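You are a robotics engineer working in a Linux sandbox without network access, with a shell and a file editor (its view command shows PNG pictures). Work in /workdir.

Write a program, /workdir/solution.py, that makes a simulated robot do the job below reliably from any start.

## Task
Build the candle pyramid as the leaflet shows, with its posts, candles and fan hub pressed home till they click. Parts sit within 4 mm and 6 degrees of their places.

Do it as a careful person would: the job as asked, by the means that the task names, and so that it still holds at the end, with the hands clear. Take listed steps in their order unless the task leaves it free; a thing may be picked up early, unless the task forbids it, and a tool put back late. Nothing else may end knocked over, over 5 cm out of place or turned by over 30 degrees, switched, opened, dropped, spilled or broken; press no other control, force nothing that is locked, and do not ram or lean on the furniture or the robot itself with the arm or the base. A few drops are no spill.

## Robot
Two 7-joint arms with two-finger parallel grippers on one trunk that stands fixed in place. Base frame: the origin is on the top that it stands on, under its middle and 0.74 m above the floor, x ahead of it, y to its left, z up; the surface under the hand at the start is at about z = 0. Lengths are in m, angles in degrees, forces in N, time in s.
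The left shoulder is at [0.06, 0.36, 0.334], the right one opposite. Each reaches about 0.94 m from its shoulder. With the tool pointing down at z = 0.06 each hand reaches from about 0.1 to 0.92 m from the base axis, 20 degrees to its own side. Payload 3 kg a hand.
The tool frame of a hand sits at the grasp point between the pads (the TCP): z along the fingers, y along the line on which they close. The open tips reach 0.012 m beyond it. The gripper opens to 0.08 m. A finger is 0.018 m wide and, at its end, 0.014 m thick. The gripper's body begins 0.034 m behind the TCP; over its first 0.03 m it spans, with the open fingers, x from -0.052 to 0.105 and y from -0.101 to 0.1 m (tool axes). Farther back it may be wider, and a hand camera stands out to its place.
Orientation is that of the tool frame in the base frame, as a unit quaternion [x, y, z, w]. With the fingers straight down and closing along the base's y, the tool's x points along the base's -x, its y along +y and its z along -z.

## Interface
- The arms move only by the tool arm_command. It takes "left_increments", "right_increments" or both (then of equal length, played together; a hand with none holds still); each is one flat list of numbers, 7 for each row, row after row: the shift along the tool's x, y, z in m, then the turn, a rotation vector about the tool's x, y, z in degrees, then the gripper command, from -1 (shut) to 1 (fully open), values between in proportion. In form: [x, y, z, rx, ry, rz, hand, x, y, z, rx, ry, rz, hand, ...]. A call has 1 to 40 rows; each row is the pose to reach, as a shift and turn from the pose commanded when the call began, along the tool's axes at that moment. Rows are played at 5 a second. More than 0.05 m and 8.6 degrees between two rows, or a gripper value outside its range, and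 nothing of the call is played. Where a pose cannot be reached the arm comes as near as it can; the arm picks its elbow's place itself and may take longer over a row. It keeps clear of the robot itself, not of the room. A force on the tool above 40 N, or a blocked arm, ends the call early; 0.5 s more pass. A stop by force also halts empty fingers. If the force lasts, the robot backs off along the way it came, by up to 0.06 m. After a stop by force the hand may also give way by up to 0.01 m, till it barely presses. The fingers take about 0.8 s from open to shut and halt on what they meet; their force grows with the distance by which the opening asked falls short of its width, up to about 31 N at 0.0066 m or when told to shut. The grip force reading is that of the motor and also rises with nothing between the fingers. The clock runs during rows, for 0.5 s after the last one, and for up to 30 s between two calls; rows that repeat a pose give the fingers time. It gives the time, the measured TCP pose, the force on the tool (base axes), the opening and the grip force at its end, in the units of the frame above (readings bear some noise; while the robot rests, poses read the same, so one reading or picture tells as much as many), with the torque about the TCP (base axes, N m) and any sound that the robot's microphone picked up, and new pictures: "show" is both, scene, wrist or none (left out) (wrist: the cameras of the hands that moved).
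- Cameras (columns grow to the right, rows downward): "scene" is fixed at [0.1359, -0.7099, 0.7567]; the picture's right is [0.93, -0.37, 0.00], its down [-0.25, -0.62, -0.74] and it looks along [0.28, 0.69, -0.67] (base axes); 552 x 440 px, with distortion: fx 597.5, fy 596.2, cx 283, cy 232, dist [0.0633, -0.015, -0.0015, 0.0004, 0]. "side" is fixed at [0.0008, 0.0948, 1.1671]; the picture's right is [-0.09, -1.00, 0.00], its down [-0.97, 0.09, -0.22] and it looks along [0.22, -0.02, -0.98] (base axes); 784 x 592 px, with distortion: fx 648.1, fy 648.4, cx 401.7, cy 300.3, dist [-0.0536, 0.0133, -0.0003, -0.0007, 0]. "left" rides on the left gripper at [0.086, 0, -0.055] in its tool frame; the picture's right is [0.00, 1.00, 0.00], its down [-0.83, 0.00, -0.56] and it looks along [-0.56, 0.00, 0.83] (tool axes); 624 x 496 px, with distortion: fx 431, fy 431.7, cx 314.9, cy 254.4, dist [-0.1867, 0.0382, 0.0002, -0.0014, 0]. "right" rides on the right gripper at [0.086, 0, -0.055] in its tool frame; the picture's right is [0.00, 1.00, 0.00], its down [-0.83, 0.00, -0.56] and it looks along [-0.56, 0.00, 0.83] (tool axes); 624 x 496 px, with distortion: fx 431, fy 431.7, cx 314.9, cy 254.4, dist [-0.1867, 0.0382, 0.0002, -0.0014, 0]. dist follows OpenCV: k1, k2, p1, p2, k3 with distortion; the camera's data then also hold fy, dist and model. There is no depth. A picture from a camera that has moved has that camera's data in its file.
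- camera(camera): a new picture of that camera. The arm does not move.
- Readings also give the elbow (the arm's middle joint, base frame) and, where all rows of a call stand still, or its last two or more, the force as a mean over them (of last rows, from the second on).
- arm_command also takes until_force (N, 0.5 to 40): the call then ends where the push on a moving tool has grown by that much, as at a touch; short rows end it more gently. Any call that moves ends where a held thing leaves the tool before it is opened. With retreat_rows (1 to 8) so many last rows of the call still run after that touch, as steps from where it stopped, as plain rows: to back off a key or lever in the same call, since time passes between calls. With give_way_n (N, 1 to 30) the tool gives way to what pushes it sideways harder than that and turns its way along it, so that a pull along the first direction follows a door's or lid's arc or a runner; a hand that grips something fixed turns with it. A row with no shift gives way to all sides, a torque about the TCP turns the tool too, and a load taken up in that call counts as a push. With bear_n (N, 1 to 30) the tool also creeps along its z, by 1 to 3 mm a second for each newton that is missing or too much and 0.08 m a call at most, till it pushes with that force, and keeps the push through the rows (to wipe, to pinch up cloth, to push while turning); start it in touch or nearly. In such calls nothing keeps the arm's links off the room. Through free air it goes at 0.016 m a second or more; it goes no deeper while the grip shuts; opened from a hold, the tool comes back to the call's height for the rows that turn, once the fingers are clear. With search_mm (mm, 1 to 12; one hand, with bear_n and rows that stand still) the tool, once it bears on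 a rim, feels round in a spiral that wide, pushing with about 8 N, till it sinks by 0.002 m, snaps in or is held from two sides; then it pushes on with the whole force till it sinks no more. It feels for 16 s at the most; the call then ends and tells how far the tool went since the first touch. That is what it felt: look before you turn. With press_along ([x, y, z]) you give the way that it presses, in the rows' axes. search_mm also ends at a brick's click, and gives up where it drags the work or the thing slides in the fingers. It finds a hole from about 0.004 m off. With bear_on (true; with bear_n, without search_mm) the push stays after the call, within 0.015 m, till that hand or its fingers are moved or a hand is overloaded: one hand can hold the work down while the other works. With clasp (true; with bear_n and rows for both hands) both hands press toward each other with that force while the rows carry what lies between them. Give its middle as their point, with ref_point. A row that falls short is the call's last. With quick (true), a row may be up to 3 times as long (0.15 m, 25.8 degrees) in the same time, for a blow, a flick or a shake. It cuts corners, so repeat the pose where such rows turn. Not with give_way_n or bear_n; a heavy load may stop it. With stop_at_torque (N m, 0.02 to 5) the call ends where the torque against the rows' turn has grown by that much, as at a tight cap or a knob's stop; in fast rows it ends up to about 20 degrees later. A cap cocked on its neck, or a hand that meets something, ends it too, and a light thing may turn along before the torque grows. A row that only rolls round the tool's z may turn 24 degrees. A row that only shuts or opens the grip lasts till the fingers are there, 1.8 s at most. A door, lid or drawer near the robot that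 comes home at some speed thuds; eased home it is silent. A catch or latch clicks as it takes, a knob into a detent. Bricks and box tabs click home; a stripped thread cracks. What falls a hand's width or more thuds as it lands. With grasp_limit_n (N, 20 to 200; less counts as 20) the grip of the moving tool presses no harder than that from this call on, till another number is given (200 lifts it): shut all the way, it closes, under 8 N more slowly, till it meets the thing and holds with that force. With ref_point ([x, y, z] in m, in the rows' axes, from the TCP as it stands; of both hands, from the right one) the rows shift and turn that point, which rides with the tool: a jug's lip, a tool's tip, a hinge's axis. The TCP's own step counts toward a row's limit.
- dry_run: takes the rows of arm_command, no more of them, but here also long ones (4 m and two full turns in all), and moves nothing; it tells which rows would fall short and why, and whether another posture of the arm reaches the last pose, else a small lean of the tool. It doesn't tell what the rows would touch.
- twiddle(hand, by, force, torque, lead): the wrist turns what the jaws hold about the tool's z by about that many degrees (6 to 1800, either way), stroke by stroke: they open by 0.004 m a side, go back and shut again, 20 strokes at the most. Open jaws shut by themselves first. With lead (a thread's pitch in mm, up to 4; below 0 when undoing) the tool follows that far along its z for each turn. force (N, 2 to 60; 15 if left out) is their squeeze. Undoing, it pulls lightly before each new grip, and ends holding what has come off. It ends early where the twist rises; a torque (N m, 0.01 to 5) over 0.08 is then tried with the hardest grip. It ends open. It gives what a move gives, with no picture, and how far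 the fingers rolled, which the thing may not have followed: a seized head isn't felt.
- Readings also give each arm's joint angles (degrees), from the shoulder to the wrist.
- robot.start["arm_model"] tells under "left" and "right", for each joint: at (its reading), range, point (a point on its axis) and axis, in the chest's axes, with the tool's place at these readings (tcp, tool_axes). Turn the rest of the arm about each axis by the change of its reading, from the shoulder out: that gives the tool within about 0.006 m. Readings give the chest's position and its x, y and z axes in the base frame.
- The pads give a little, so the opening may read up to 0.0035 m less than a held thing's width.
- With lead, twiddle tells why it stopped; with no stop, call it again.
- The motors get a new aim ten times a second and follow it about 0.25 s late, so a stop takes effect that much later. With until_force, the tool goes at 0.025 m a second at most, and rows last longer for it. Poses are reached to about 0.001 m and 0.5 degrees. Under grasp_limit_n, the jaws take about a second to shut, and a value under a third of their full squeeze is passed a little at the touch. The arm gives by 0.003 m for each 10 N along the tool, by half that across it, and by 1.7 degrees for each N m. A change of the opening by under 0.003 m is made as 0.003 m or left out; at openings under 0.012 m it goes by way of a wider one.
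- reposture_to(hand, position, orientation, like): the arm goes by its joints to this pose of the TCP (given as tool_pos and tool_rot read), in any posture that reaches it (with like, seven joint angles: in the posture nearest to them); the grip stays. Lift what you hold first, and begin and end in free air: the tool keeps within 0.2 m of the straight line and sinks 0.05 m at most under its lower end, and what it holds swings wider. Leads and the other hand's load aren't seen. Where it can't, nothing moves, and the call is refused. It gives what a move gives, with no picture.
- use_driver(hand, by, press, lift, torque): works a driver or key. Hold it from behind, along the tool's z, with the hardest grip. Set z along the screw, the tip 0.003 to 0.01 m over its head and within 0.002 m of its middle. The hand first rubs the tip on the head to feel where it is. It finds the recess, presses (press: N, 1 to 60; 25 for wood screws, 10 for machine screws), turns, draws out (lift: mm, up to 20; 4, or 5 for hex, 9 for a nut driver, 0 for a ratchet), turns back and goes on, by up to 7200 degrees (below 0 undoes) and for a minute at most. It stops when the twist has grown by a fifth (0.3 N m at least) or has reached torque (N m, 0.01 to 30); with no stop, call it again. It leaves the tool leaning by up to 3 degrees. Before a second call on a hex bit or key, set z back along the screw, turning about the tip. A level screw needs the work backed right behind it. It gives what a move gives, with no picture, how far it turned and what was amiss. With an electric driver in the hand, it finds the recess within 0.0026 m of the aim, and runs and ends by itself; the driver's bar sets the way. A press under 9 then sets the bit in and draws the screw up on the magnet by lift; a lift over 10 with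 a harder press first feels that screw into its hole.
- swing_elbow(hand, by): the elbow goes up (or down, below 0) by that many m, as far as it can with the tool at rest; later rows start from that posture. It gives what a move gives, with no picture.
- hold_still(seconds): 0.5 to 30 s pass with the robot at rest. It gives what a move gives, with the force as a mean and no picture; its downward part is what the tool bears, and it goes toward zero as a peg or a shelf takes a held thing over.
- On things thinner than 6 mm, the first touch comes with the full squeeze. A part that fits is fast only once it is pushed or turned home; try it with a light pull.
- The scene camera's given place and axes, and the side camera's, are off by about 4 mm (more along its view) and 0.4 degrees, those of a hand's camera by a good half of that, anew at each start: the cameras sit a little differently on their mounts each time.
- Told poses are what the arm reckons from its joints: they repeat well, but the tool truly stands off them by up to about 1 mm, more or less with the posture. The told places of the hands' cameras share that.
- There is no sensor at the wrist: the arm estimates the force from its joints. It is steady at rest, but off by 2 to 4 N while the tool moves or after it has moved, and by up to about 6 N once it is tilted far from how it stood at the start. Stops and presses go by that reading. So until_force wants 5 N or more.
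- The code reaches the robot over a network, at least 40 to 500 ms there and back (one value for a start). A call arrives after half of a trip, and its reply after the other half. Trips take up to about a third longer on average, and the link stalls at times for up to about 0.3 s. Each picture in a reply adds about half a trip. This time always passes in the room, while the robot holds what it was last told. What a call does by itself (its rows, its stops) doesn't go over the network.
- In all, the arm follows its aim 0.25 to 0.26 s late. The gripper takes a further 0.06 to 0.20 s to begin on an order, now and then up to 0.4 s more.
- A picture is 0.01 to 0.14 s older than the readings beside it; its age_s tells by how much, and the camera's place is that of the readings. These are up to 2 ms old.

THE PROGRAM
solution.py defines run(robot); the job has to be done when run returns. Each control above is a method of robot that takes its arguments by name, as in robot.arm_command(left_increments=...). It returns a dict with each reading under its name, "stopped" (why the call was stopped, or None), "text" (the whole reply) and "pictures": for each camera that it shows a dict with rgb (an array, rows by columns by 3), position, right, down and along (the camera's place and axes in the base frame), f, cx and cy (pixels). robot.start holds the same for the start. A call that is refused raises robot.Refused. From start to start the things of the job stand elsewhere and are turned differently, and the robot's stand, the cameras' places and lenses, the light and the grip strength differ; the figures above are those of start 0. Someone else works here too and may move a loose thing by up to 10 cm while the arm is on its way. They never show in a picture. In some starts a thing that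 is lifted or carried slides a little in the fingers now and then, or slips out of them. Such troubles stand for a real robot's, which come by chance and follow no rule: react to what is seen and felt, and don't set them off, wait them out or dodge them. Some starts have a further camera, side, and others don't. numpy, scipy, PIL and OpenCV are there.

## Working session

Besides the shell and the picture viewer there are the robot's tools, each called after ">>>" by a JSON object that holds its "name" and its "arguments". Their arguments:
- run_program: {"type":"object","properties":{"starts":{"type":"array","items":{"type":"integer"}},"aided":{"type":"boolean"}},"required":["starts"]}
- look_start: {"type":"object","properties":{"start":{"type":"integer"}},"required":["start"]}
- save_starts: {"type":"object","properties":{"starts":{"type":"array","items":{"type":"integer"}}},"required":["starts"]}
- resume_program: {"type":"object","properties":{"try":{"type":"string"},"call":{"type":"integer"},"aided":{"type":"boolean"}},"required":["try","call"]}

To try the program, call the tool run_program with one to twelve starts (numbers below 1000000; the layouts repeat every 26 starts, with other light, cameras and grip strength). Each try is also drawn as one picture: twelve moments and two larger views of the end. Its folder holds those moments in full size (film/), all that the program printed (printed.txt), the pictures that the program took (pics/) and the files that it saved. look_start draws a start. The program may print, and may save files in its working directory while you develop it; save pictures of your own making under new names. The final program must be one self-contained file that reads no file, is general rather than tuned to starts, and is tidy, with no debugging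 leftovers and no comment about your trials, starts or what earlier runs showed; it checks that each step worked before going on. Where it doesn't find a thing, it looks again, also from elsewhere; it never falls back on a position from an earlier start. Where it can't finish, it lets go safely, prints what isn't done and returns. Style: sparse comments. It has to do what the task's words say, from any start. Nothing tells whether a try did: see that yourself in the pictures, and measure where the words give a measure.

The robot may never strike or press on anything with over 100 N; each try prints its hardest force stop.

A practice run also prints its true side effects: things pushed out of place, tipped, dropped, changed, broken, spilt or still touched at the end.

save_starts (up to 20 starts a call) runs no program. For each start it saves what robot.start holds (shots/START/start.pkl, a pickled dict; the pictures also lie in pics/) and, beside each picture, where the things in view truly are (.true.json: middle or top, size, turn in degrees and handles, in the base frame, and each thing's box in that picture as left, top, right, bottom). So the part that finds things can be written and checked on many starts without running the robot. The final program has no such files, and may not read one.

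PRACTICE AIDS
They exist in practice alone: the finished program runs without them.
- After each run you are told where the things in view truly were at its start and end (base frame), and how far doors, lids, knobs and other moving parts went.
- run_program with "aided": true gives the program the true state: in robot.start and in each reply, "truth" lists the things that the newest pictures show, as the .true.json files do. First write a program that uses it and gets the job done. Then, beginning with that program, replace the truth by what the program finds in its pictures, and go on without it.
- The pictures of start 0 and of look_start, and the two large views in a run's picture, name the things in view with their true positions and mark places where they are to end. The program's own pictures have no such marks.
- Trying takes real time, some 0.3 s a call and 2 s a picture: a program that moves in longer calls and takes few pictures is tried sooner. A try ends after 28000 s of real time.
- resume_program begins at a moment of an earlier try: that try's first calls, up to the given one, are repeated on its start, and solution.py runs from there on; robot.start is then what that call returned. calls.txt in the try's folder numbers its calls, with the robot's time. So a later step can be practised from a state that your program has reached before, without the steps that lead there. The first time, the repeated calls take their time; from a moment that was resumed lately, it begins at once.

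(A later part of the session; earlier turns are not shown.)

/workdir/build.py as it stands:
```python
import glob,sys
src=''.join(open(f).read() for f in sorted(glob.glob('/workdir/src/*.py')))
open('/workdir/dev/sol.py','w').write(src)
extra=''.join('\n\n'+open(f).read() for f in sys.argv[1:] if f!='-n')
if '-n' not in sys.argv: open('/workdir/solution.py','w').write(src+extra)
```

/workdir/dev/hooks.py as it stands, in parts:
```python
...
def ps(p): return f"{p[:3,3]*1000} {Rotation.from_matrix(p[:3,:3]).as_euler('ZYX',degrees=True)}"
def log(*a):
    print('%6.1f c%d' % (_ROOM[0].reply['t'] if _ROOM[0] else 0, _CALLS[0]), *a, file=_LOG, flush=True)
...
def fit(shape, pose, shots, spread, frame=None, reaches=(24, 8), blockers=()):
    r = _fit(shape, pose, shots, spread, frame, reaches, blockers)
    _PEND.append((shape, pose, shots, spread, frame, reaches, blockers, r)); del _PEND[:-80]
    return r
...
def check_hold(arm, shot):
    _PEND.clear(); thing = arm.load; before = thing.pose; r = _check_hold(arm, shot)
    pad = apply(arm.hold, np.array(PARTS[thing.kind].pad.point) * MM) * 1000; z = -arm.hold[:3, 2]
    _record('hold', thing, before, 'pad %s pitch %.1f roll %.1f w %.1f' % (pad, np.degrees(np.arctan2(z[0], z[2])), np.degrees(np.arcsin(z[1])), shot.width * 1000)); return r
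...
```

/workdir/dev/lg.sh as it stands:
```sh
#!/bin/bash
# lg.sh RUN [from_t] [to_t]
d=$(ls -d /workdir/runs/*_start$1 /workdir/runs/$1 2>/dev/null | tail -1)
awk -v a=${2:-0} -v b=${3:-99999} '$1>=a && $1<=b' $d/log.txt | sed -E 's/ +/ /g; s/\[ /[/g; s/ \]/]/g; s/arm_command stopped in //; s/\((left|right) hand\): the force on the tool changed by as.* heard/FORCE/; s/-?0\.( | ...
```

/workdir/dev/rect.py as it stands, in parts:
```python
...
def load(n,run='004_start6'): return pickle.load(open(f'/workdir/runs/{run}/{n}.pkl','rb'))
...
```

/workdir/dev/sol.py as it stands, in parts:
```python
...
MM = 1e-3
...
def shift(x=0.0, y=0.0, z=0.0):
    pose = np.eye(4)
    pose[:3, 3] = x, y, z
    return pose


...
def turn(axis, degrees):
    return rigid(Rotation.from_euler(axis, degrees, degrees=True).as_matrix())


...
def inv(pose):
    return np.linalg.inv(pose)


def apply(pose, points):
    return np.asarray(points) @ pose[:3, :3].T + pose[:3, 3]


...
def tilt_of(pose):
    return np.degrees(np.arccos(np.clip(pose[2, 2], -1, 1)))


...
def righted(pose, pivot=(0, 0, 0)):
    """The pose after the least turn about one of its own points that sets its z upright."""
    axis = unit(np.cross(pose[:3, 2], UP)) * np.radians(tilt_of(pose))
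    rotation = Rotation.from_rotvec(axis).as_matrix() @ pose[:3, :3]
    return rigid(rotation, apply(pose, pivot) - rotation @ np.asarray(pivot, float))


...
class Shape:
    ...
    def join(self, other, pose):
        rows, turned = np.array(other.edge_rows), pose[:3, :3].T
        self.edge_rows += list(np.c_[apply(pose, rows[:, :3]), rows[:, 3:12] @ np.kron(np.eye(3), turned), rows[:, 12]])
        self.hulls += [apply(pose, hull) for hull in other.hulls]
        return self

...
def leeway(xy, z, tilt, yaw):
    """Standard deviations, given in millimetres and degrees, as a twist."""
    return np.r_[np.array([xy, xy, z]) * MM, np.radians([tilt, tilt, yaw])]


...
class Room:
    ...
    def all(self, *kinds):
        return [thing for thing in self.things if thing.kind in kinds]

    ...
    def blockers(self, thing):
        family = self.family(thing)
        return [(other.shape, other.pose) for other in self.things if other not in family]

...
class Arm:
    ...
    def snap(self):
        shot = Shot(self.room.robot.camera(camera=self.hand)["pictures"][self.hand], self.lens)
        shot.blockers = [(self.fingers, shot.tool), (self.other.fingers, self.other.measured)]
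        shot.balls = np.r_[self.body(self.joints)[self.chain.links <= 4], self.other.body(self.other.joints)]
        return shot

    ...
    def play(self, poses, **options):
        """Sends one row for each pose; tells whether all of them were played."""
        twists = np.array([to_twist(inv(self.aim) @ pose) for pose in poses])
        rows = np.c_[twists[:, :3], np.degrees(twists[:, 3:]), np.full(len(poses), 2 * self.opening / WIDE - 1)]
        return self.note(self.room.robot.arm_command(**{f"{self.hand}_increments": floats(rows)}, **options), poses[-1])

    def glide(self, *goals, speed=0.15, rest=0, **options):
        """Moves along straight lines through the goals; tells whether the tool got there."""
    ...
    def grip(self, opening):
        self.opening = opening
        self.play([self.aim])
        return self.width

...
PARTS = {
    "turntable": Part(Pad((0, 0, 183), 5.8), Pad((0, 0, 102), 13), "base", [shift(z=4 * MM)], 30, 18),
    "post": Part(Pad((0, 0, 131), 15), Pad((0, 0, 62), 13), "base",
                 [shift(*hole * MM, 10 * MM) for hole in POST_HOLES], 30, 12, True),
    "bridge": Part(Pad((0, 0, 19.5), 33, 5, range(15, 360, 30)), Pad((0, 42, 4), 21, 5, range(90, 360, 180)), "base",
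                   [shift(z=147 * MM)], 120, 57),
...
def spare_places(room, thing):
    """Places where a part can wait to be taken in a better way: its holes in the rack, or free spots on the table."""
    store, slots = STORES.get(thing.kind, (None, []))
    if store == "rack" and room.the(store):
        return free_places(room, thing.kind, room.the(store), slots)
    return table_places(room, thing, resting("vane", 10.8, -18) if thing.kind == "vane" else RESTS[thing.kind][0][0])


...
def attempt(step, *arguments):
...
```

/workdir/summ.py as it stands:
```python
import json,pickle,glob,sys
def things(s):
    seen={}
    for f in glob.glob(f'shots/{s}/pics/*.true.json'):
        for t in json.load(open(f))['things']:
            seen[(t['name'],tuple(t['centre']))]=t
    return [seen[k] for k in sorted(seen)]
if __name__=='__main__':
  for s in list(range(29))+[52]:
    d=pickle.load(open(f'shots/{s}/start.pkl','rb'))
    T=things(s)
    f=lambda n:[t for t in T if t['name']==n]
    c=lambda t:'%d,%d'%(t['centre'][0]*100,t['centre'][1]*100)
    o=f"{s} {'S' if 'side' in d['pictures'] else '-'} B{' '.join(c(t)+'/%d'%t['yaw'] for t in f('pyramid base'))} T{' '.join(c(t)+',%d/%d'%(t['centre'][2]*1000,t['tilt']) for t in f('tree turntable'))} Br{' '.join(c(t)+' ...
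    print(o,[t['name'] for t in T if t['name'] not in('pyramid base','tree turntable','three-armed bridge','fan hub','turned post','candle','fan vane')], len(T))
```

View /workdir/v/m.png

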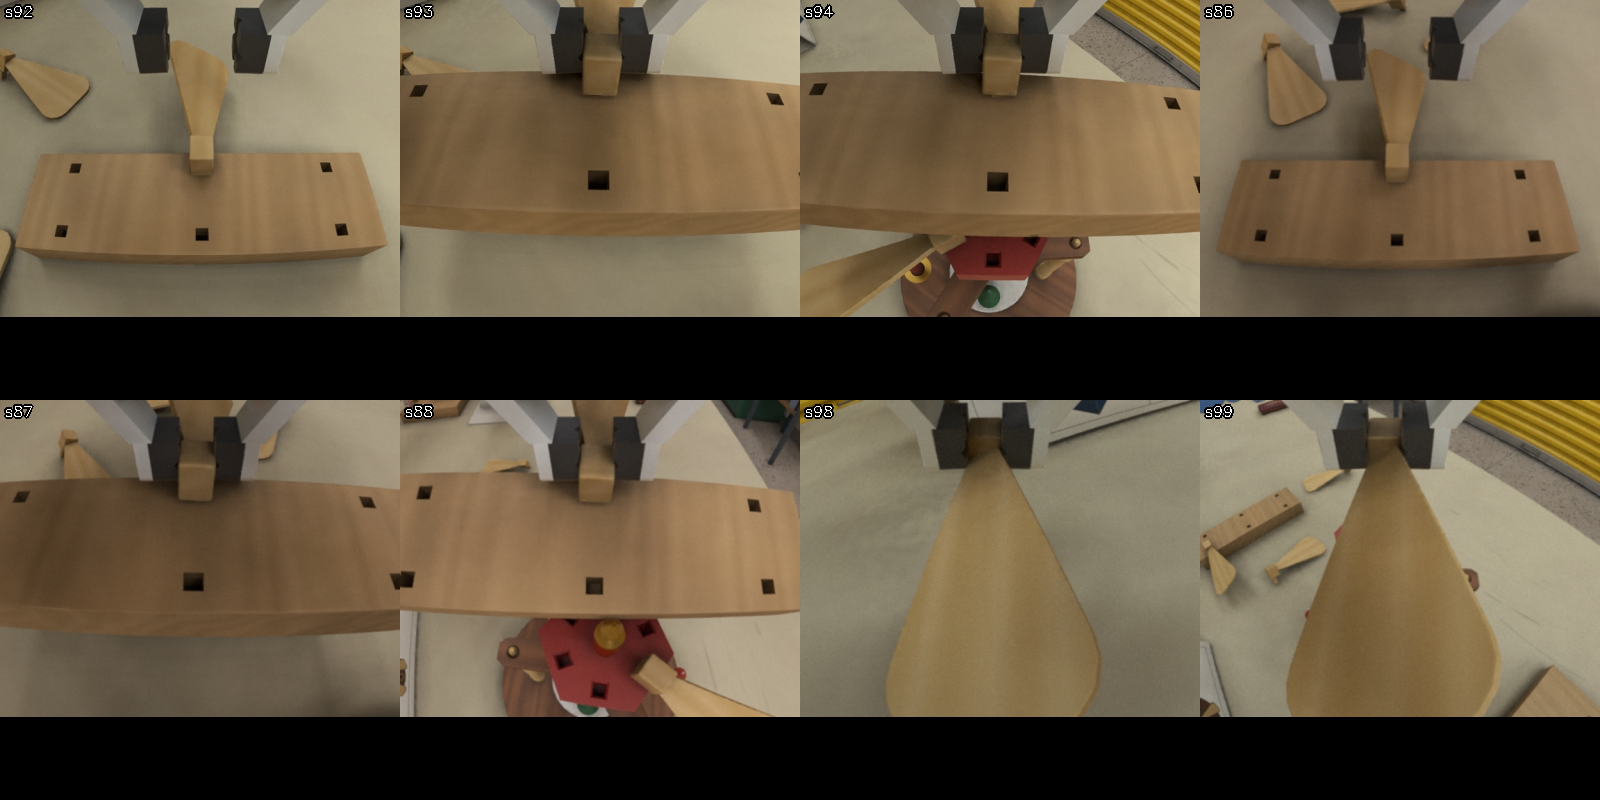

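```bash
cd /workdir && dev/lg.sh 025_start133 | grep -v snap | sed -n 5,75p
```

```text
 215.8 c50 survey missing [] []
 231.3 c54 f0 inspect vane [20, 21] q0.68 d [0.6 1.8 -1.6 0.1 -0.4 -0.4] -> [208.8 -218.1 11.1] [117.6 10 -32.]
 231.3 c54 take TAKE vane right cost 8.1 grasp [7.1 -4.4 15.5] [-11.9 7.4 -148.8] open 36 to None
 261.7 c59 f1 check_there vane [22] q0.68 d [0.5 -0.3 -0.2 0.3 -0.1 -0.3] -> [208.8 -217.5 11.] [117.4 9.8 -31.7]
 277.1 c67 f2 hold vane [23] q0.70 d [0.5 -0.1 -5.7 -0.8 -3.2 -1.4] -> pad [-0.5 0.5 8.5] pitch 3.2 roll 0.8 w 11.0
 277.1 c67 put PUT vane cost 0.2 [433.5 -481.5 15.4] [-30 10.8 -18.]
 277.1 c68 REFUSED reposture_to it found no way there; nothing moved [6.3 10.4 23.8 150.3 56.3 16.3 -67.2]
 277.1 c69 REFUSED reposture_to it found no way there; nothing moved [12.7 12.8 37.8 156.8 91.3 -3.7 -23.7]
 292.2 c75 f3 hold vane [24] q0.69 d [-0.7 -0.4 -0.5 -0.5 0.3 0.2] -> pad [-0.5 0.5 8.8] pitch 3.0 roll 1.2 w 11.0
 325.7 c85 f4 inspect turntable [25, 26] q0.71 d [0 0.2 -1. 0.1 0.5 0] -> [212.1 268.2 -0.2] [86. 0 0]
 325.7 c85 take TAKE turntable right cost 3.5 grasp [-0.8 -1.3 185.6] [-120 30 -180] open 18 to base
 340.7 c90 f5 check_there turntable [27] q0.63 d [-0.8 2.1 0.9 0.2 0 0.3] -> [209.9 267.6 0.7] [86.3 0 0.2]
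 350.3 c95 f6 hold turntable [28] q0.56 d [-0.7 -0.1 0 -0.1 0 0] -> pad [0.4 0.4 2.7] pitch 30.0 roll -0.1 w 5.5
 350.3 c95 put PUT turntable cost 0.8 [399. 13.8 5.] [142.7 0 0]
 358.3 c98 f7 hold turntable [29] q0.52 d [0.4 -0.3 -0.2 -0.1 0.1 0] -> pad [0.5 0.4 2.8] pitch 30.0 roll 0.0 w 5.5
 358.3 c98 f8 check_seat base [29] q0.00 REJECTED d [0 0 -1. 0 0 0] -> [399. 13.8 0] [22.7 0 0]
 358.3 c98 SETBACK the base is not where it was
 362.7 c99 find_again FIND base [399. 13.8 1.] [22.7 0 0]
 378.0 c106 f9 inspect base [30, 31] q0.78 d [2. -1.2 -0.9 0 -0.1 0] -> [401.3 13.4 0.1] [22.7 -0.1 0]
 378.0 c106 put PUT turntable cost 0.8 [401.3 13.4 4.1] [-7.3 -0.1 0]
 392.7 c112 f10 hold turntable [32] q0.52 d [0.7 1.6 0 0.9 -0.6 0] -> pad [1.4 0.5 2.3] pitch 29.0 roll -0.0 w 5.5
 392.7 c112 f11 check_seat base [32] q0.00 REJECTED d [0 0 -0.1 0 0.1 0] -> [401.3 13.4 0] [22.7 0 0]
 392.7 c112 SETBACK the base is not where it was
 397.2 c113 find_again FIND base [401.3 13.4 0.1] [22.7 -0.1 0]
 413.4 c121 f12 inspect base [33, 34] q0.79 d [-0.1 0 0 0 0.1 0] -> [401.2 13.4 0.1] [22.8 0 0]
 413.4 c121 put PUT turntable cost 0.4 [465.7 250 3.9] [25. -0.2 0.1]
 429.1 c127 f13 hold turntable [35] q0.56 d [-1.6 -1.6 -0.7 -0.6 0.4 0.7] -> pad [0.4 0.4 3.] pitch 29.8 roll 0.1 w 5.5
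 429.1 c127 f14 check_seat rack [35] q0.00 REJECTED d [0 0 0.2 -0.1 -0.2 0] -> [386. 257. 0] [-95. 0 0]
 429.1 c127 SETBACK the rack is not where it was
 433.4 c128 find_again FIND rack [386. 257. -0.2] [-95. 0.2 0.1]
 450.0 c135 f15 inspect rack [36, 37] q0.51 d [0 -0.6 0.3 0 -0.3 -0.1] -> [385.5 257.1 0.1] [-95.1 -0.1 0.1]
 450.0 c135 put PUT turntable cost 0.4 [465.1 250 4.2] [54.9 0 -0.1]
 462.1 c139 f16 hold turntable [38] q0.53 d [0.5 0.9 -0.2 0.8 -0.5 -0.1] -> pad [1.2 0.4 2.6] pitch 28.9 roll 0.0 w 5.5
 462.1 c139 f17 check_seat rack [38] q0.00 REJECTED d [0 0 -0.1 -0.1 0.1 0] -> [385.5 257.1 0] [-95.1 0 0]
 462.1 c139 SETBACK the rack is not where it was
 466.6 c140 find_again FIND rack [385.5 257.1 0.1] [-95.1 -0.1 0.1]
 480.4 c146 f18 inspect rack [39, 40] q0.51 d [0.2 0.3 0.1 0 0 0] -> [385.7 256.9 0.1] [-95.1 -0.1 0.1]
 480.4 c146 put PUT turntable cost 0.0 [556.1 -442.1 3.] [-32.6 14.3 -25.4]
 491.7 c150 f19 hold turntable [41] q0.56 d [-0.6 -0.6 0 0.2 0 0.3] -> pad [1.5 0.5 2.1] pitch 28.7 roll 0.0 w 5.5
 495.7 c152 ! row 16 FORCE None F [-1.0, 0.8, 0.7] z 0.1656
 505.1 c154 SETBACK the turntable was laid down, since it could not be fitted as it was held
 505.1 c154 find_again FIND turntable [556.5 -442.7 3.1] [-32.4 14.2 -25.3]
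 510.7 c158 f20 inspect turntable [42, 43] q0.66 d [-0.2 0.5 -1. 2.1 0 1.3] -> [556.2 -442.4 2.1] [-31.2 14.7 -22.9]
 522.3 c162 f21 inspect turntable [44, 45] q0.66 d [0.1 0.1 -0.3 0.4 -0.5 -0.1] -> [556.2 -442.5 1.7] [-31.1 14.2 -22.5]
 522.3 c162 take TAKE turntable right cost 0.4 grasp [0 0 186.] [-123.6 0 -180] open 18 to base
 529.2 c165 f22 check_there turntable [46] q0.70 d [-0.1 0.1 0.5 -0.3 0.3 0.1] -> [556.3 -442.2 2.1] [-31.2 14.5 -22.8]
 539.0 c170 f23 hold turntable [47] q0.64 d [0.6 0.8 -0.5 0.1 -0.3 0.1] -> pad [0 0.4 3.2] pitch -0.2 roll -0.1 w 5.5
 539.0 c170 put PUT turntable cost 0.3 [401.2 13.4 4.1] [112.8 0 0]
 546.6 c172 f24 hold turntable [48] q0.64 d [-0.6 0.2 -0.4 0 0.1 0.1] -> pad [-0.1 0.4 3.2] pitch -0.2 roll -0.1 w 5.5
 546.6 c172 f25 check_seat base [48] q0.83 d [-2.4 1.2 0.5 0 0 0] -> [398.5 13.6 0.6] [22.7 0 0]
 563.1 c176 f26 hold turntable [49] q0.66 d [0.4 0.8 -0.2 -0.1 0.1 0] -> pad [-0.4 0.4 3.6] pitch -0.1 roll -0.1 w 5.5
 563.1 c176 f27 check_seat base [49] q0.86 d [0.4 -0.1 0.3 0 0 -0.1] -> [398.9 13.6 0.9] [22.7 0 0]
 570.9 c177 off [-0.6 0 0.1 0 0 -0.1] F [-0.8 -1. -0.6] w 5.5
 575.8 c180 f28 check_seat base [50] q0.85 d [-0.2 -0.3 -0.1 0 0 0] -> [398.8 13.3 0.8] [22.7 0 0]
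 575.8 c180 f29 check_fitted turntable [50] q0.70 d [-0.1 0.2 -0.4 0.1 0 0.2] -> [398.7 13.1 4.4] [112.8 0 0.1]
 575.8 c180 take TAKE post right cost 0.8 grasp [0 0 134.] [30 0 180] open 27 to base
 596.7 c183 f30 check_there rack [51] q0.52 d [-0.2 -3. 0.9 -0.2 0.1 0] -> [382.8 257.3 1.] [-95.1 0 -0.1]
 596.7 c183 f31 check_there post [51] q0.54 d [0.2 0.1 0 -0.1 0.2 0] -> [387.3 307. 11.] [-95.1 0.2 -0.2]
 615.6 c189 f32 hold post [52] q0.60 d [0.5 0.3 -0.7 0.5 0 0] -> pad [0.3 0.5 3.4] pitch 0.2 roll -0.3 w 14.0
 615.6 c189 put PUT post cost 0.6 [375.7 68.7 10.8] [-67.3 0 0]
 622.8 c192 f33 hold post [53] q0.60 d [-0.7 -0.4 0 0.1 -0.1 0] -> pad [0.3 0.5 3.4] pitch 0.2 roll -0.3 w 14.0
 622.8 c192 f34 check_seat base [53] q0.85 d [-0.2 0.5 0 0 0 0] -> [398.5 13.7 0.8] [22.7 0 0]
 637.1 c196 f35 hold post [54] q0.59 d [-0.2 -0.7 -0.2 0 -0.1 0] -> pad [0.4 0.5 3.4] pitch 0.2 roll -0.2 w 14.0
 637.1 c196 f36 check_seat base [54] q0.83 d [0.1 -0.5 -0.2 0 0 0] -> [398.7 13.3 0.6] [22.7 0 0]
 637.1 c197 ! row 13 FORCE None F [-0.5, -0.2, -0.9] z 0.1464
 644.9 c197 off [-0.9 0.9 1.4 0.1 0.1 0.2] F [-0.5 -0.2 -0.9] w 14.0
 651.6 c201 f37 check_seat base [55] q0.73 d [-0.4 0.7 0.2 0.1 0 0.2] -> [398.1 13.8 0.8] [22.9 0 0.1]
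 651.6 c201 f38 check_fitted post [55] q0.56 d [0.1 0 0.6 -0.1 0.2 -0.1] -> [374.9 69. 11.5] [-67.2 0.3 -0.1]
 651.6 c201 take TAKE post right cost 0.9 grasp [0 0 134.] [-30 0 180] open 27 to base
 662.7 c204 f39 check_there rack [56] q0.58 d [0.4 0.1 0.4 0 -0.2 -0.3] -> [382.8 256.9 1.4] [-95.4 -0.2 0]
 662.7 c204 f40 check_there post [56] q0.54 d [0.1 0.1 0 0.2 0.2 0] -> [382.9 256.8 11.4] [-95.3 0 0.1]
```

```bash
cd /workdir && for d in runs/01[5-9]_* runs/02*; do [ -f $d/log.txt ] && grep -A6 -B3 "check_there holder" $d/log.txt | grep -E "TAKE|check_there vane|hold vane" | head -3 | sed -E 's/ +/ /g' | cut -d' ' -f4- | sed -E 's/.*grasp/g/; s/f[0-9]+ check_there vane \[[0-9]+\]//; s/f[0-9]+ hold vane \[[0-9]+\]//; s/d \[[^]]*\]//' | tr '\n' '|' | sed "s|^|$(basename $d) |" | cut -c1-230 | grep g; done; echo; grep -hE "TAKE vane" runs/02*/log.txt | sed -E 's/.*\] \[ *(-?[0-9]+).*/\1/' | sort | uniq -c | sort -rn | head
```

```text
025_start135 g [ 7.2 0. 17. ] [180. 0. 180.] open 24 to hub| q0.70  -> [462.8 320.7 25.1] [67.5 1.3 0.2]| q0.43  -> pad [ 0.9 -0.2 2.2] pitch -0.9 roll 2.6 w 12.2|
025_start137 g [ 7.2 -0. 17. ] [ -0. 0. 180.] open 24 to hub|check_there vane [100] q0.63  -> [ 385.1 -292.5 26. ] [-90.1 1.7 -0.1]|hold vane [101] q0.53  -> pad [0.5 0.1 1.7] pitch -0.4 roll -0.7 w 11.5|
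025_start155 g [ 7.2 0. 17. ] [180. 0. 180.] open 24 to hub| q0.64  -> [417.4 245.1 25. ] [93.1 1.3 0.3]| q0.46  -> pad [ 0.6 -0.2 2.1] pitch -0.7 roll 2.4 w 12.2|

     40 0
     32 180
     17 -0
      5 -7
      4 -4
      4 -17
      3 4
      3 175
      3 174
      3 172
```

```bash
cd /workdir && cat src/c_vision.py
```

```text
# ---------------------------------------------------------------- pictures

MOUNT = rigid(np.c_[(0, 1, 0), unit((-0.8269, 0, -0.5623)), unit((-0.5623, 0, 0.8269))], (0.0857, 0, -0.0543))


@dataclass
class Lens:
    """What is learnt about one camera: how it sits on its mount and how it renders the table's colour."""
    offset: np.ndarray = field(default_factory=lambda: np.eye(4))
    table: np.ndarray = None

    def learn_table(self, shots):
        tones = np.vstack([shot.tones[:360:4, ::4].reshape(-1, 3) for shot in shots])
        tones = tones[tones[:, 0] > np.percentile(tones[:, 0], 30)]
        counts, a, b = np.histogram2d(*tones[:, 1:].T, 100, [(-0.3, 0.5), (-0.2, 0.6)])
        i, j = np.unravel_index(ndimage.gaussian_filter(counts, (2, 4)).argmax(), counts.shape)
        self.table = np.median(tones[norm(tones[:, 1:] - (a[i], b[j])) < 0.05], axis=0).astype(np.float32)


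class Shot:
    def __init__(self, picture, lens):
        self.rgb, self.lens = picture["rgb"], lens
        axes = np.c_[picture["right"], picture["down"], picture["along"]]
        self.told = rigid(Rotation.from_matrix(axes).as_matrix(), picture["position"])
        self.tool = self.told @ inv(MOUNT)
        self.focal = np.array([picture["f"], picture.get("fy", picture["f"])])
        self.centre = np.array([picture["cx"], picture["cy"]])
        self.dist = np.array(picture.get("dist", np.zeros(5)), float)
        self.size = np.array(self.rgb.shape[1::-1])
        self.blockers, self.balls = [], np.zeros((0, 4))

    @property
    def pose(self):
        return self.told @ self.lens.offset

    @property
    def eye(self):
        return self.pose[:3, 3]

    def project(self, points):
        pose = self.pose
        local = (points - pose[:3, 3]) @ pose[:3, :3]
        depth = np.maximum(local[..., 2], 1e-4)
        x, y = np.clip(local[..., 0] / depth, -2, 2), np.clip(local[..., 1] / depth, -2, 2)
        k1, k2, p1, p2, k3 = self.dist
        r2 = x * x + y * y
        gain = 1 + r2 * (k1 + r2 * (k2 + r2 * k3))
        return self.centre + self.focal * np.stack([x * gain + 2 * p1 * x * y + p2 * (r2 + 2 * x * x),
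                                                    y * gain + p1 * (r2 + 2 * y * y) + 2 * p2 * x * y], -1)

    def frames(self, pixels, margin=3):
        return ((pixels > margin) & (pixels < self.size - 1 - margin)).all(-1)

    @cached_property
    def tones(self):
        """Log brightness and the two log colour ratios, which shading leaves alone."""
        r, g, b = cv2.split(np.log(cv2.GaussianBlur(self.rgb.astype(np.float32), (0, 0), 0.7) + 12))
        return np.dstack([(r + 2 * g + b) / 4, r - g, g - b])

    @cached_property
    def signal(self):
        """Colour channels scaled to their grain, in which edges are looked for."""
        r, g, b = cv2.split(cv2.GaussianBlur(self.rgb.astype(np.float32), (0, 0), 0.6))
        channels = np.dstack([(r + 2 * g + b) / 4, r - g, (r + g) / 2 - b])
        grain = np.median(np.abs(channels[2:] - channels[:-2]), axis=(0, 1))
        return channels / np.hypot(grain, (1.5, 0.7, 0.9)).astype(np.float32)

    @cached_property
    def paints(self):
        """For each pixel, how likely it shows each of the paints."""
        light, a, b = cv2.split(self.tones - self.lens.table)
        odds = np.dstack([(1 + (((a - a0) / da) ** 2 + ((b - b0) / db) ** 2) / 6) ** -4
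                          for a0, b0, da, db in COLOURS.values()])
        odds[..., PAINTS.index("white")] *= light > -0.6
        odds /= odds.sum(-1, keepdims=True) + 0.02
        return np.dstack([odds, np.clip(-2 * light - 1.2, 0, 1), np.ones_like(light)])

    def open_view(self, blockers):
        """A mask of the pixels that show neither the robot nor any of the given shapes."""
        mask = np.ones(self.rgb.shape[:2], np.float32)
        solids = [apply(pose, hull) for shape, pose in [*blockers, *self.blockers] for hull in shape.hulls]
        round_ = unit(np.random.default_rng(0).normal(size=(80, 3)))
        for points in solids + [ball[:3] + 1.1 * ball[3] * round_ for ball in self.balls]:
            points = points[unit(points - self.eye) @ self.pose[:3, 2] > 0.3]
            if len(points) > 2:
                cv2.fillConvexPoly(mask, cv2.convexHull(self.project(points).round().astype(np.int32)), 0)
        return cv2.erode(mask, np.ones((3, 3)), borderValue=0)


def sample(image, pixels):
    pixels = np.asarray(pixels, np.float32)
    return cv2.remap(image, pixels[..., 0], pixels[..., 1], cv2.INTER_LINEAR, borderMode=cv2.BORDER_REPLICATE)


def shaded(balls, eye, points):
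    """Which lines of sight from the eye to the points pass through one of the balls."""
    rays, centres = points - eye, balls[:, :3] - eye
    share = np.clip(rays @ centres.T / dot(rays, rays)[:, None], 0, 1)
    return (norm(share[..., None] * rays[:, None] - centres) < balls[:, 3]).any(1)


def value_at(image, pixels, layers):
    column, row = np.moveaxis(np.clip(pixels.round().astype(int), 0, np.array(image.shape[1::-1]) - 1), -1, 0)
    return image[row, column, layers]


# ---------------------------------------------------------------- fitting shapes to edges

def outline(shape, pose, shot, blockers):
    """Points of the shape's edges that the shot should show, with their pixels, normals, weights and paints."""
    points, tangents, first, second, paints = shape.edges
    eye = apply(inv(pose), shot.eye)
    front_a, front_b = (((eye - points) * normals).sum(1) > 0 for normals in (first, second))
    bend = (first * second).sum(1)
    rim = (front_a != front_b) & (front_a | (bend > -0.99))
    keep = np.flatnonzero(rim | (front_a & front_b & (bend < 0.3)))
    placed = apply(pose, points[keep])
    keep = keep[shot.frames(shot.project(placed)) & ~shaded(shot.balls, shot.eye, placed)]
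    outward = unit(first[keep] + second[keep])
    clear = np.where(bend[keep, None] < -0.99, 2.2 * first[keep], 0.3 * outward) * MM
    seen = ~shape.hides(eye, points[keep] + clear, -0.05 * MM)
    keep, outward = keep[seen], outward[seen]
    for other, where in [*blockers, *shot.blockers]:
        seen = ~other.hides(apply(inv(where), shot.eye), apply(inv(where) @ pose, points[keep]), 0.6 * MM)
        keep, outward = keep[seen], outward[seen]
    pixels, ahead, beside = (shot.project(apply(pose, points[keep] + step))
                             for step in (0, tangents[keep], outward * 0.2 * MM))
    normals = unit(ahead - pixels)[:, ::-1] * (1, -1)
    normals *= np.where(((beside - pixels) * normals).sum(1) < 0, -1, 1)[:, None]
    weights = np.minimum(norm(ahead - pixels) / 3, 1) * np.where(rim[keep], 1, 0.4)
    return apply(pose, points[keep]), pixels, normals, weights, paints[keep]


class Scan:
    """Edge strength along the normals of a shape's outline, and how the outline moves with the shape."""

    def __init__(self, shape, pose, shots, frame, reach, blockers=()):
        self.step = 0.5 if reach <= 8 else 1.0
        self.offsets = np.arange(-reach, reach + self.step / 2, self.step)
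        parts = [self.along_normals(shot, frame, *outline(shape, pose, shot, blockers)) for shot in shots]
        self.owner = np.concatenate([np.full(len(part[0]), k) for k, part in enumerate(parts)])
        self.weights, self.slope, self.support, self.motion, self.lens_motion = map(np.concatenate, zip(*parts))

    def along_normals(self, shot, frame, points, pixels, normals, weights, paints):
        if not len(points):
            return weights, *np.zeros((2, 0, len(self.offsets))), *np.zeros((2, 0, 6))
        lines = pixels[:, None] + normals[:, None] * self.offsets[:, None]
        across, along = normals[:, None], normals[:, None, ::-1] * (1, -1)
        change = sum(sample(shot.signal, lines + k * along + across * 0.75)
                     - sample(shot.signal, lines + k * along - across * 0.75) for k in (-1.5, 0, 1.5)) / 3
        drift = sample(shot.signal, lines + along * 1.5) - sample(shot.signal, lines - along * 1.5)
        slope = norm(change)
        support = slope ** 2 / (slope ** 2 + 2 * norm(drift) ** 2 + 16)
        support *= (slope / (ndimage.maximum_filter1d(slope, int(4 / self.step) + 1) + 1e-6)) ** 2
        support *= 0.3 + 0.7 * value_at(shot.paints, lines - across * 2, paints[:, None])
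        gradient = np.stack([((shot.project(points + 1e-4 * axis) - pixels) * normals).sum(1) / 1e-4
                             for axis in np.eye(3)], 1)
        own, lens = (np.c_[gradient @ f[:3, :3], np.cross(points - f[:3, 3], gradient) @ f[:3, :3]]
                     for f in (frame, shot.pose))
        return weights, slope, support, own, -lens

    def search(self, start, spread):
        """The best twist within the spread, by sampling ever more narrowly round the best samples."""
        rng = np.random.default_rng(0)
        rows = rng.permutation(len(self.weights))[:350]
        motion, weights = self.motion[rows] * spread / self.step, self.weights[rows] / self.weights[rows].sum()
        samples = rng.normal(size=(1500, 6)) * rng.uniform(0.2, 1.3, (1500, 1))
        for blur in np.geomspace(len(self.offsets) / 14, 1.0, 6):
            support = np.pad(ndimage.gaussian_filter1d(self.support[rows], blur), ((0, 0), (1, 1)))
            columns = np.clip((samples @ motion.T + support.shape[1] / 2).astype(int), 0, support.shape[1] - 1)
            score = support[np.arange(len(rows)), columns] @ weights
            score *= np.exp(-0.006 * ((samples + start / spread) ** 2).sum(1))
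            best = samples[np.argsort(-score)[:40]]
            a, b, c = rng.integers(0, 40, (3, 700))
            samples = np.r_[best, best[a // 2] + rng.uniform(0.1, 0.8, (700, 1)) * (best[b] - best[c])]
        return best[0] * spread

    def matches(self, expected, width):
        """For each normal, the offset of the likeliest edge near the expected one, and its support."""
        left, middle, right = self.slope[:, :-2], self.slope[:, 1:-1], self.slope[:, 2:]
        peak = (middle > left) & (middle >= right)
        offsets = self.offsets[1:-1] + peak * self.step * (left - right) / (2 * (left - 2 * middle + right) - 1e-9)
        score = peak * self.support[:, 1:-1] * np.exp(-0.5 * ((offsets - expected[:, None]) / width) ** 2)
        pick = np.arange(len(score)), score.argmax(1)
        return offsets[pick], score[pick]

    def solve(self, motion, start, spread, widths):
        twist = np.zeros(len(spread))
        for width in widths:
            offsets, support = self.matches(motion @ twist, width)
            weighted = motion.T * (self.weights * support * 0.5)
            twist = np.linalg.solve(weighted @ motion + np.diag(spread ** -2.0),
                                    weighted @ offsets - start / spread ** 2)
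        return twist


@dataclass
class Fit:
    pose: np.ndarray
    quality: float = 0.0
    per_shot: tuple = (0.0,)
    evidence: float = 0.0  # grows with the length of the outline that is found


def leeway(xy, z, tilt, yaw):
    """Standard deviations, given in millimetres and degrees, as a twist."""
    return np.r_[np.array([xy, xy, z]) * MM, np.radians([tilt, tilt, yaw])]


def fit(shape, pose, shots, spread, frame=None, reaches=(24, 8), blockers=()):
    """Refines a pose, known to the spread in the frame's axes, until the shape's edges lie on the pictures'."""
    if frame is None:
        frame = shift(*apply(pose, shape.middle))
    twist, moved = np.zeros(6), pose
    if not shots:
        return Fit(pose)
    for reach in (*reaches, 4, 3):
        scan = Scan(shape, moved, shots, frame @ shift(*twist[:3]), reach, blockers)
        if scan.weights.sum() < 8:
            return Fit(pose, 0.0, (0.0,) * len(shots))
        if reach > 4:
            step = scan.search(twist, spread * min(1, reach / reaches[0]))
        else:
            step = scan.solve(scan.motion, twist, spread, (2, 1.5, 1, 1) if reach == 4 else (1, 0.8, 0.8))
        twist = twist + step
        moved = frame @ from_twist(twist) @ inv(frame) @ pose
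    support = scan.matches(scan.motion @ step, 1.2)[1] * scan.weights
    per_shot = [support[scan.owner == k].sum() / max(scan.weights[scan.owner == k].sum(), 8) for k in range(len(shots))]
    return Fit(moved, support.sum() / scan.weights.sum(), tuple(per_shot), support.sum() - 0.25 * scan.weights.sum())


def calibrate(lens, base, shots, blockers=()):
    """Finds the camera's true seat on its mount from several views of the base; returns the base's fit."""
    shape = SHAPES["base"]
    seen = [fit(shape, base, [shot], leeway(5, 4, 0.5, 2), blockers=blockers) for shot in shots]
    good = [(shot, inv(shot.pose) @ found.pose) for shot, found in zip(shots, seen) if found.quality > 0.35]
    if len(good) < 3:
        return Fit(base)
    spread = np.r_[leeway(20, 0.4, 0.03, 10), leeway(3, 3, 0.3, 0.3)]
    shots, before, rows, gaps = [shot for shot, _ in good], lens.offset, [], []
    for shot, relative in good:
        turned = shot.pose[:3, :3]
        rows.append(np.c_[np.eye(3), -turned] / MM)
        gaps.append(((shot.pose @ relative)[:3, 3] - base[:3, 3]) / MM)
    rough = np.linalg.lstsq(np.vstack([*rows, np.diag(1 / spread[[0, 1, 2, 6, 7, 8]])]),
                            np.r_[np.concatenate(gaps), np.zeros(6)], rcond=None)[0]
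    lens.offset = before @ shift(*rough[3:])
    pose = rigid(righted(good[0][0].pose @ good[0][1])[:3, :3], base[:3, 3] + rough[:3])
    for reach, widths in ((8, (4, 3, 2)), (4, (2, 1.5, 1)), (3, (1, 0.8, 0.8))):
        frame = shift(*pose[:3, 3])
        scan = Scan(shape, pose, shots, frame, reach, blockers)
        start = np.r_[0, 0, pose[2, 3], np.cross(UP, pose[:3, 2]), to_twist(lens.offset)]
        step = scan.solve(np.c_[scan.motion, scan.lens_motion], start, spread, widths)
        pose, lens.offset = frame @ from_twist(step[:6]) @ inv(frame) @ pose, lens.offset @ from_twist(step[6:])
    return fit(shape, pose, shots, leeway(1, 0.1, 0.01, 1), reaches=(), blockers=blockers)
```

```bash
cd /workdir && rm -f runs/025_start135/s[1-9][0-9][0-9][0-9].pkl runs/025_start135/s[2-9][0-9][0-9].pkl runs/025_start145/s[1-9][0-9][0-9][0-9].pkl runs/025_start145/s[2-9][0-9][0-9].pkl; python - <<'E'
import json,glob
for s in range(26):
    seen={}
    for f in glob.glob(f'shots/{s}/pics/*.true.json'):
        d=json.load(open(f)); d=d if isinstance(d,list) else d.get('things',d)
        for t in d: seen[(t.get('name'),tuple(t.get('middle',t.get('top',[0,0,0]))))]=t
    print(s,sorted(round(k[1][2],3) for k in seen if 'vane' in str(k[0])), end=' | ')
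print(); print({k[0] for k in seen})
E
cat > dev/mem.sh <<'E'
#!/bin/bash
while true; do echo "$(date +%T) avail $(free -m | awk '/Mem/{print $7}') $(ps -eo rss,pcpu,comm --sort=-rss | head -13 | tail -12 | awk '$1>60000{printf "%d/%d%% ",$1/1024,$2}')"; sleep 45; done > /workdir/dev/mem.log
E
chmod +x dev/mem.sh; (setsid dev/mem.sh >/dev/null 2>&1 &) ; cat dev/mkres.py; cat dev/st.py; cat dev/viz.py | head -40
```

```text
0 [0] | 1 [0] | 2 [0] | 3 [0] | 4 [0] | 5 [0] | 6 [0] | 7 [0] | 8 [0] | 9 [0] | 10 [0] | 11 [0] | 12 [0] | 13 [0] | 14 [0] | 15 [0] | 16 [0] | 17 [0] | 18 [0] | 19 [0] | 20 [0] | 21 [0] | 22 [0] | 23 [0] | 24 [0] | 25 [0] | 
{'fan hub', 'tree turntable', 'turned post', 'candle', 'pyramid base', 'three-armed bridge', 'fan vane'}
# mkres.py RUN CALL : writes dev/res.py with the room state at the last advance() before my call number CALL
import sys,base64; sys.path.insert(0,'/workdir/dev')
from viz import *
run=rundir(sys.argv[1]); S=ld(run,'states'); c=max(k for k in S if k<=int(sys.argv[2])); st=S[c]
ref=sum(1 for l in open(f'/workdir/runs/{run}/log.txt') if 'REFUSED' in l and int(l.split()[1][1:])<=c)
f,b=ld(run,'fence'); blob=base64.b64encode(pickle.dumps((st['things'],st['arms'],f.astype('f4'),b))).decode()
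open('/workdir/dev/res.py','w').write(f'''
import base64
def survey(room):
    things, arms, room.fence, room.bare = pickle.loads(base64.b64decode("{blob}"))
    room.floor = 0; room.things = [Thing(k, p, None, d, l, tr) for k, p, s, d, l, tr in things]
    for t, row in zip(room.things, things): t.seat = None if row[2] is None else room.things[row[2]]
    for a, (off, tab, aim, op, load, hold) in zip(room.arms, arms):
        a.lens.offset, a.lens.table, a.aim, a.opening, a.hold = off, tab, aim, op, hold; a.load = None if load is None else room.things[load]; a.anchor = hold; a.hold_seen = True; a.errand = a.load and Choice(5, None, a, Grasp(0,0,0,0,0), final_places(room, a.load.kind)[0], final_places(room, a.load.kind))
    pickle.dump((room.fence, room.bare), open('fence.pkl', 'wb'))
''')
print(run,'resume at call',c-ref,'t',st['reply']['t'],open(f'/workdir/runs/{run}/calls.txt').read().splitlines()[c-ref-1])
import sys; sys.path.insert(0,'/workdir/dev')
from viz import *
class Fake:
    def __init__(s,st): s.start=pickle.load(open(f'/workdir/shots/{st%26}/start.pkl','rb'))
def state(run,call):
    S=ld(run,'states'); c=max(k for k in S if k<=call); st=S[c]
    room=Room(Fake(int(run.split('start')[1]))); room.floor=0; room.reply=dict(st['reply'])
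    if os.path.exists(f'/workdir/runs/{run}/fence.pkl'): room.fence,room.bare=ld(run,'fence')
    room.things=[Thing(k,p,None,d,l,tr) for k,p,s,d,l,tr in st['things']]
    for t,row in zip(room.things,st['things']): t.seat=None if row[2] is None else room.things[row[2]]
    for a,(off,tab,aim,op,load,hold) in zip(room.arms,st['arms']):
        a.lens.offset,a.lens.table,a.aim,a.opening,a.hold=off,tab,aim,op,hold; a.load=None if load is None else room.things[load]
    return room
def setq(arm,q):
    arm.room.reply[arm.hand+'_joint angles']=np.degrees(q); p=arm.chain.tool(q); arm.aim=p
    arm.room.reply[arm.hand+'_tool_pos']=p[:3,3]; arm.room.reply[arm.hand+'_tool_rot']=Rotation.from_matrix(p[:3,:3]).as_quat()
import sys; sys.path.insert(0,'/workdir/dev')
from sol import *
import sol,pickle,time
np.set_printoptions(precision=2,suppress=True,linewidth=170)
def ld(run,n): return pickle.load(open(f'/workdir/runs/{run}/{n}.pkl','rb'))
def overlay(shot,items,size=480,pad=12,blockers=(),full=False):
    px=[outline(sh,po,shot,blockers)[1] for sh,po in items]; allp=np.vstack(px)
    if full or not len(allp): c=shot.size/2; r=shot.size[0]/2
    else: lo,hi=allp.min(0),allp.max(0); c=(lo+hi)/2; r=(hi-lo).max()/2+pad
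    s=size/2/r; M=np.array([[-s,0,size/2+s*c[0]],[0,-s,size/2+s*c[1]]])
    im=cv2.warpAffine(np.ascontiguousarray(shot.rgb[:,:,::-1]),M,(size,size),flags=cv2.INTER_CUBIC)
    for k,p in enumerate(px):
        for u,v in p@M[:,:2].T+M[:,2]: cv2.circle(im,(int(u*16),int(v*16)),14,[(255,0,0),(0,255,0),(255,255,0),(255,0,255)][k%4],-1,cv2.LINE_AA,4)
    return im
def sheet(ims,c=4,name='m'):
    ims=list(ims)
    c=min(c,len(ims))
    while len(ims)%c: ims.append(ims[0]*0)
    cv2.imwrite(f'/workdir/v/{name}.png',np.vstack([np.hstack(ims[i:i+c]) for i in range(0,len(ims),c)]))
def ps(p): return f"{p[:3,3]*1000} ypr {Rotation.from_matrix(p[:3,:3]).as_euler('ZYX',degrees=True)}"
def tw(p): t=to_twist(p); return np.r_[t[:3]*1000,np.degrees(t[3:])]
def survey(run):
    L={h:Lens() for h in HANDS}; out=[]
    for d in ld(run,'survey'):
        s=Shot(d,L[d['hand']]); s.balls=d['balls']; s.blockers=[(fingers_shape(round(d['width']*1000)),s.tool)]; s.hand=d['hand']; out.append(s)
    return out
import glob
sys.path.insert(0,'/workdir'); 
import os; os.chdir('/workdir')
from summ import things as _things
NAMES={'pyramid base':'base','tree turntable':'turntable','three-armed bridge':'bridge','fan hub':'hub','turned post':'post','candle':'candle','fan vane':'vane'}
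def truth(start): return [(NAMES[t['name']],np.array(t['centre']),t['yaw'],t['tilt']) for t in _things(start%26)]
def surveys(): return [(f.split('/')[-2],int(f.split('start')[1].split('/')[0])) for f in sorted(glob.glob('/workdir/runs/*/survey.pkl'))]
def rundir(run): return sorted(glob.glob(f'/workdir/runs/{run}' if '_' in run else f'/workdir/runs/*_start{run}'))[-1].split('/')[-1]
def shot_of(run,n):
    d=ld(run,'s%03d'%n); d['rgb']=cv2.imdecode(d['rgb'],1)
    s=Shot(d,Lens(d['offset'],d['table'])); s.balls=d['balls']; s.blockers=[(fingers_shape(round(d['width']*1000)),s.tool)]; s.hand=d['hand']; s.n=n; s.truth=d['truth']; s.width=d['width']; s.joints=d.get('joints')
    return s
def shape_of(name):
    if isinstance(name,str): return SHAPES[name]
```

```bash
cd /workdir && cat > dev/x4.py <<'E'
def _ways():
    W = {}
    W['A'] = [(h, 0, 0, 0.8 * (-1) ** k) for k, h in enumerate(np.arange(0, 9.1, 1.5))]
    W['O'] = [(h, 0.25 * h, 0, 0) for h in np.arange(0, 9.1, 1.5)]
    W['C2'] = [(k * .3, 0, 2 * np.cos(k * np.pi / 3), 2 * np.sin(k * np.pi / 3)) for k in range(31)]
    W['C3'] = [(k * .3, 0, 3.2 * np.cos(k * np.pi / 3), 3.2 * np.sin(k * np.pi / 3)) for k in range(31)]
    W['P3'] = [(k * .3, 0, 0, 3 * np.sin(k * np.pi / 3)) for k in range(31)]
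    return W
def draw_out(arm, thing):
    holder, room = thing.seat, arm.room
    thing.seat = None
    hold0 = arm.hold; check_hold(arm, arm.snap()); log('EXP measured', ps(thing.pose), 'w', arm.width); 
    up = righted(thing.pose); base = arm.aim
    for err in ((0, 0), (2.4, 0), (-2.4, 0), (0, 2.4), (0, -2.4), (0, 0)):
        out = []
        for name, way in _ways().items():
            c = shift(z=-0.005)
            poses = [up @ shift(x * MM) @ c @ turn('XY', (r + err[0], p + err[1])) @ inv(c) @ shift(z=h * MM) @ inv(arm.hold) for h, x, r, p in way]
            if name in 'AO': arm.glide(*poses, speed=0.006)
            else: arm.play(poses)
            shot = arm.snap()
            hang = arm.measured @ inv(base) @ holder.pose
            f = max((fit(holder.shape, s, [shot], leeway(2, 3, 3, 1.5), None, (24, 8), room.blockers(holder)) for s in (holder.pose, hang)), key=lambda f: f.evidence)
            out.append('%s z%.1f t%.1f q%.2f' % (name, apply(f.pose, apply(inv(holder.pose), up[:3, 3]))[2] * 1000 - up[2, 3] * 1000, tilt_of(f.pose), f.quality))
            arm.glide(up @ inv(arm.hold), speed=0.012)
        log('EXP', err, ' | '.join(out))
    raise SystemExit
def build(room):
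    thing = next(t for t in room.all('vane') if t.seat)
    try:
        for _ in range(3): attempt(fetch, room, thing, spare_places(room, thing))
    except SystemExit: pass
    for a in room.arms: a.load = None; a.grip(0.03)
PARTS['vane'].pad.azimuths = range(0, 1)
Arm.park0 = Arm.park
E
python build.py dev/hooks.py dev/x4.py
```

```text
(no output)
```

>>> {"name": "run_program", "arguments": {"starts": [155,135], "aided": true}}

```text
start 155: the program ran to its end; ended at 355 s after 153 calls; force stops 0; side effects: none; picture: runs/026_start155/film.png
truly, at the start (base frame, m): pyramid base middle [0.516, 0.068, 0.011], turned 87.0 degrees; tree turntable middle [0.471, -0.153, 0.104], turned 102.0 degrees; three-armed bridge middle [0.417, -0.376, 0.011], turned 111.0 degrees; fan vane middle [0.661, 0.317, 0.008], turned -7.0 degrees; fan vane middle [0.365, 0.466, 0.008], turned 169.0 degrees; fan vane middle [0.314, 0.341, 0.008], turned -57.0 degrees; fan vane middle [0.699, 0.055, 0.008], turned -78.0 degrees; fan vane middle [0.414, 0.287, 0.03], turned 93.0 degrees; fan vane middle [0.549, 0.482, 0.008], turned 123.0 degrees; turned post middle [0.544, -0.213, 0.085], turned 82.0 degrees; turned post middle [0.551, -0.164, 0.085], turned 82.0 degrees; turned post middle [0.557, -0.114, 0.085], turned 82.0 degrees; candle middle [0.594, -0.22, 0.049], turned 82.0 degrees; candle middle [0.6, -0.17, 0.049], turned 82.0 degrees; candle middle [0.607, -0.121, 0.049], turned 82.0 degrees; fan hub middle [0.792, 0.127, 0.027], turned -86.0 degrees
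truly, at the end (base frame, m): pyramid base middle [0.516, 0.068, 0.011], turned 87.0 degrees; tree turntable middle [0.471, -0.153, 0.104], turned 102.0 degrees; three-armed bridge middle [0.417, -0.376, 0.011], turned 111.0 degrees; fan vane middle [0.661, 0.317, 0.008], turned -7.0 degrees; fan vane middle [0.365, 0.466, 0.008], turned 169.0 degrees; fan vane middle [0.314, 0.341, 0.008], turned -57.0 degrees; fan vane middle [0.699, 0.055, 0.008], turned -78.0 degrees; fan vane middle [0.414, 0.287, 0.031], turned 92.0 degrees; fan vane middle [0.549, 0.482, 0.008], turned 123.0 degrees; turned post middle [0.544, -0.213, 0.085], turned 82.0 degrees; turned post middle [0.551, -0.164, 0.085], turned 82.0 degrees; turned post middle [0.557, -0.114, 0.085], turned 82.0 degrees; candle middle [0.594, -0.22, 0.049], turned 82.0 degrees; candle middle [0.6, -0.17, 0.049], turned 82.0 degrees; candle middle [0.607, -0.121, 0.049], turned 82.0 degrees; fan hub middle [0.792, 0.127, 0.027], turned -86.0 degrees
Not fitted: turntable, post, post, post, bridge, candle, candle, candle, hub, vane, vane, vane, vane, vane, vane.

start 135: the program ran to its end; ended at 359 s after 153 calls; force stops 0; side effects: none; picture: runs/026_start135/film.png
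truly, at the start (base frame, m): pyramid base middle [0.483, 0.052, 0.011], turned 114.0 degrees; tree turntable middle [0.401, -0.232, 0.104], turned 122.0 degrees; three-armed bridge middle [0.312, -0.414, 0.011], turned -169.0 degrees; fan vane middle [0.691, 0.144, 0.008], turned -162.0 degrees; fan vane middle [0.638, 0.372, 0.008], turned 109.0 degrees; fan vane middle [0.314, 0.293, 0.008], turned 78.0 degrees; fan vane middle [0.666, 0.256, 0.008], turned -36.0 degrees; fan vane middle [0.479, 0.36, 0.03], turned 67.0 degrees; fan vane middle [0.37, 0.459, 0.008], turned -52.0 degrees; turned post middle [0.49, -0.264, 0.085], turned 102.0 degrees; turned post middle [0.479, -0.215, 0.085], turned 102.0 degrees; turned post middle [0.469, -0.166, 0.085], turned 102.0 degrees; candle middle [0.539, -0.254, 0.049], turned 102.0 degrees; candle middle [0.528, -0.205, 0.049], turned 102.0 degrees; candle middle [0.518, -0.156, 0.049], turned 102.0 degrees; fan hub middle [0.686, -0.008, 0.027], turned 31.0 degrees
truly, at the end (base frame, m): pyramid base middle [0.483, 0.052, 0.011], turned 114.0 degrees; tree turntable middle [0.401, -0.232, 0.104], turned 122.0 degrees; three-armed bridge middle [0.312, -0.414, 0.011], turned -169.0 degrees; fan vane middle [0.691, 0.144, 0.008], turned -162.0 degrees; fan vane middle [0.638, 0.372, 0.008], turned 109.0 degrees; fan vane middle [0.314, 0.293, 0.008], turned 78.0 degrees; fan vane middle [0.666, 0.256, 0.008], turned -36.0 degrees; fan vane middle [0.479, 0.361, 0.03], turned 67.0 degrees; fan vane middle [0.37, 0.459, 0.008], turned -52.0 degrees; turned post middle [0.49, -0.264, 0.085], turned 102.0 degrees; turned post middle [0.479, -0.215, 0.085], turned 102.0 degrees; turned post middle [0.469, -0.166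, 0.085], turned 102.0 degrees; candle middle [0.539, -0.254, 0.049], turned 102.0 degrees; candle middle [0.528, -0.205, 0.049], turned 102.0 degrees; candle middle [0.518, -0.156, 0.049], turned 102.0 degrees; fan hub middle [0.686, -0.008, 0.027], turned 31.0 degrees
Not fitted: turntable, post, post, post, bridge, candle, candle, candle, hub, vane, vane, vane, vane, vane, vane.
```

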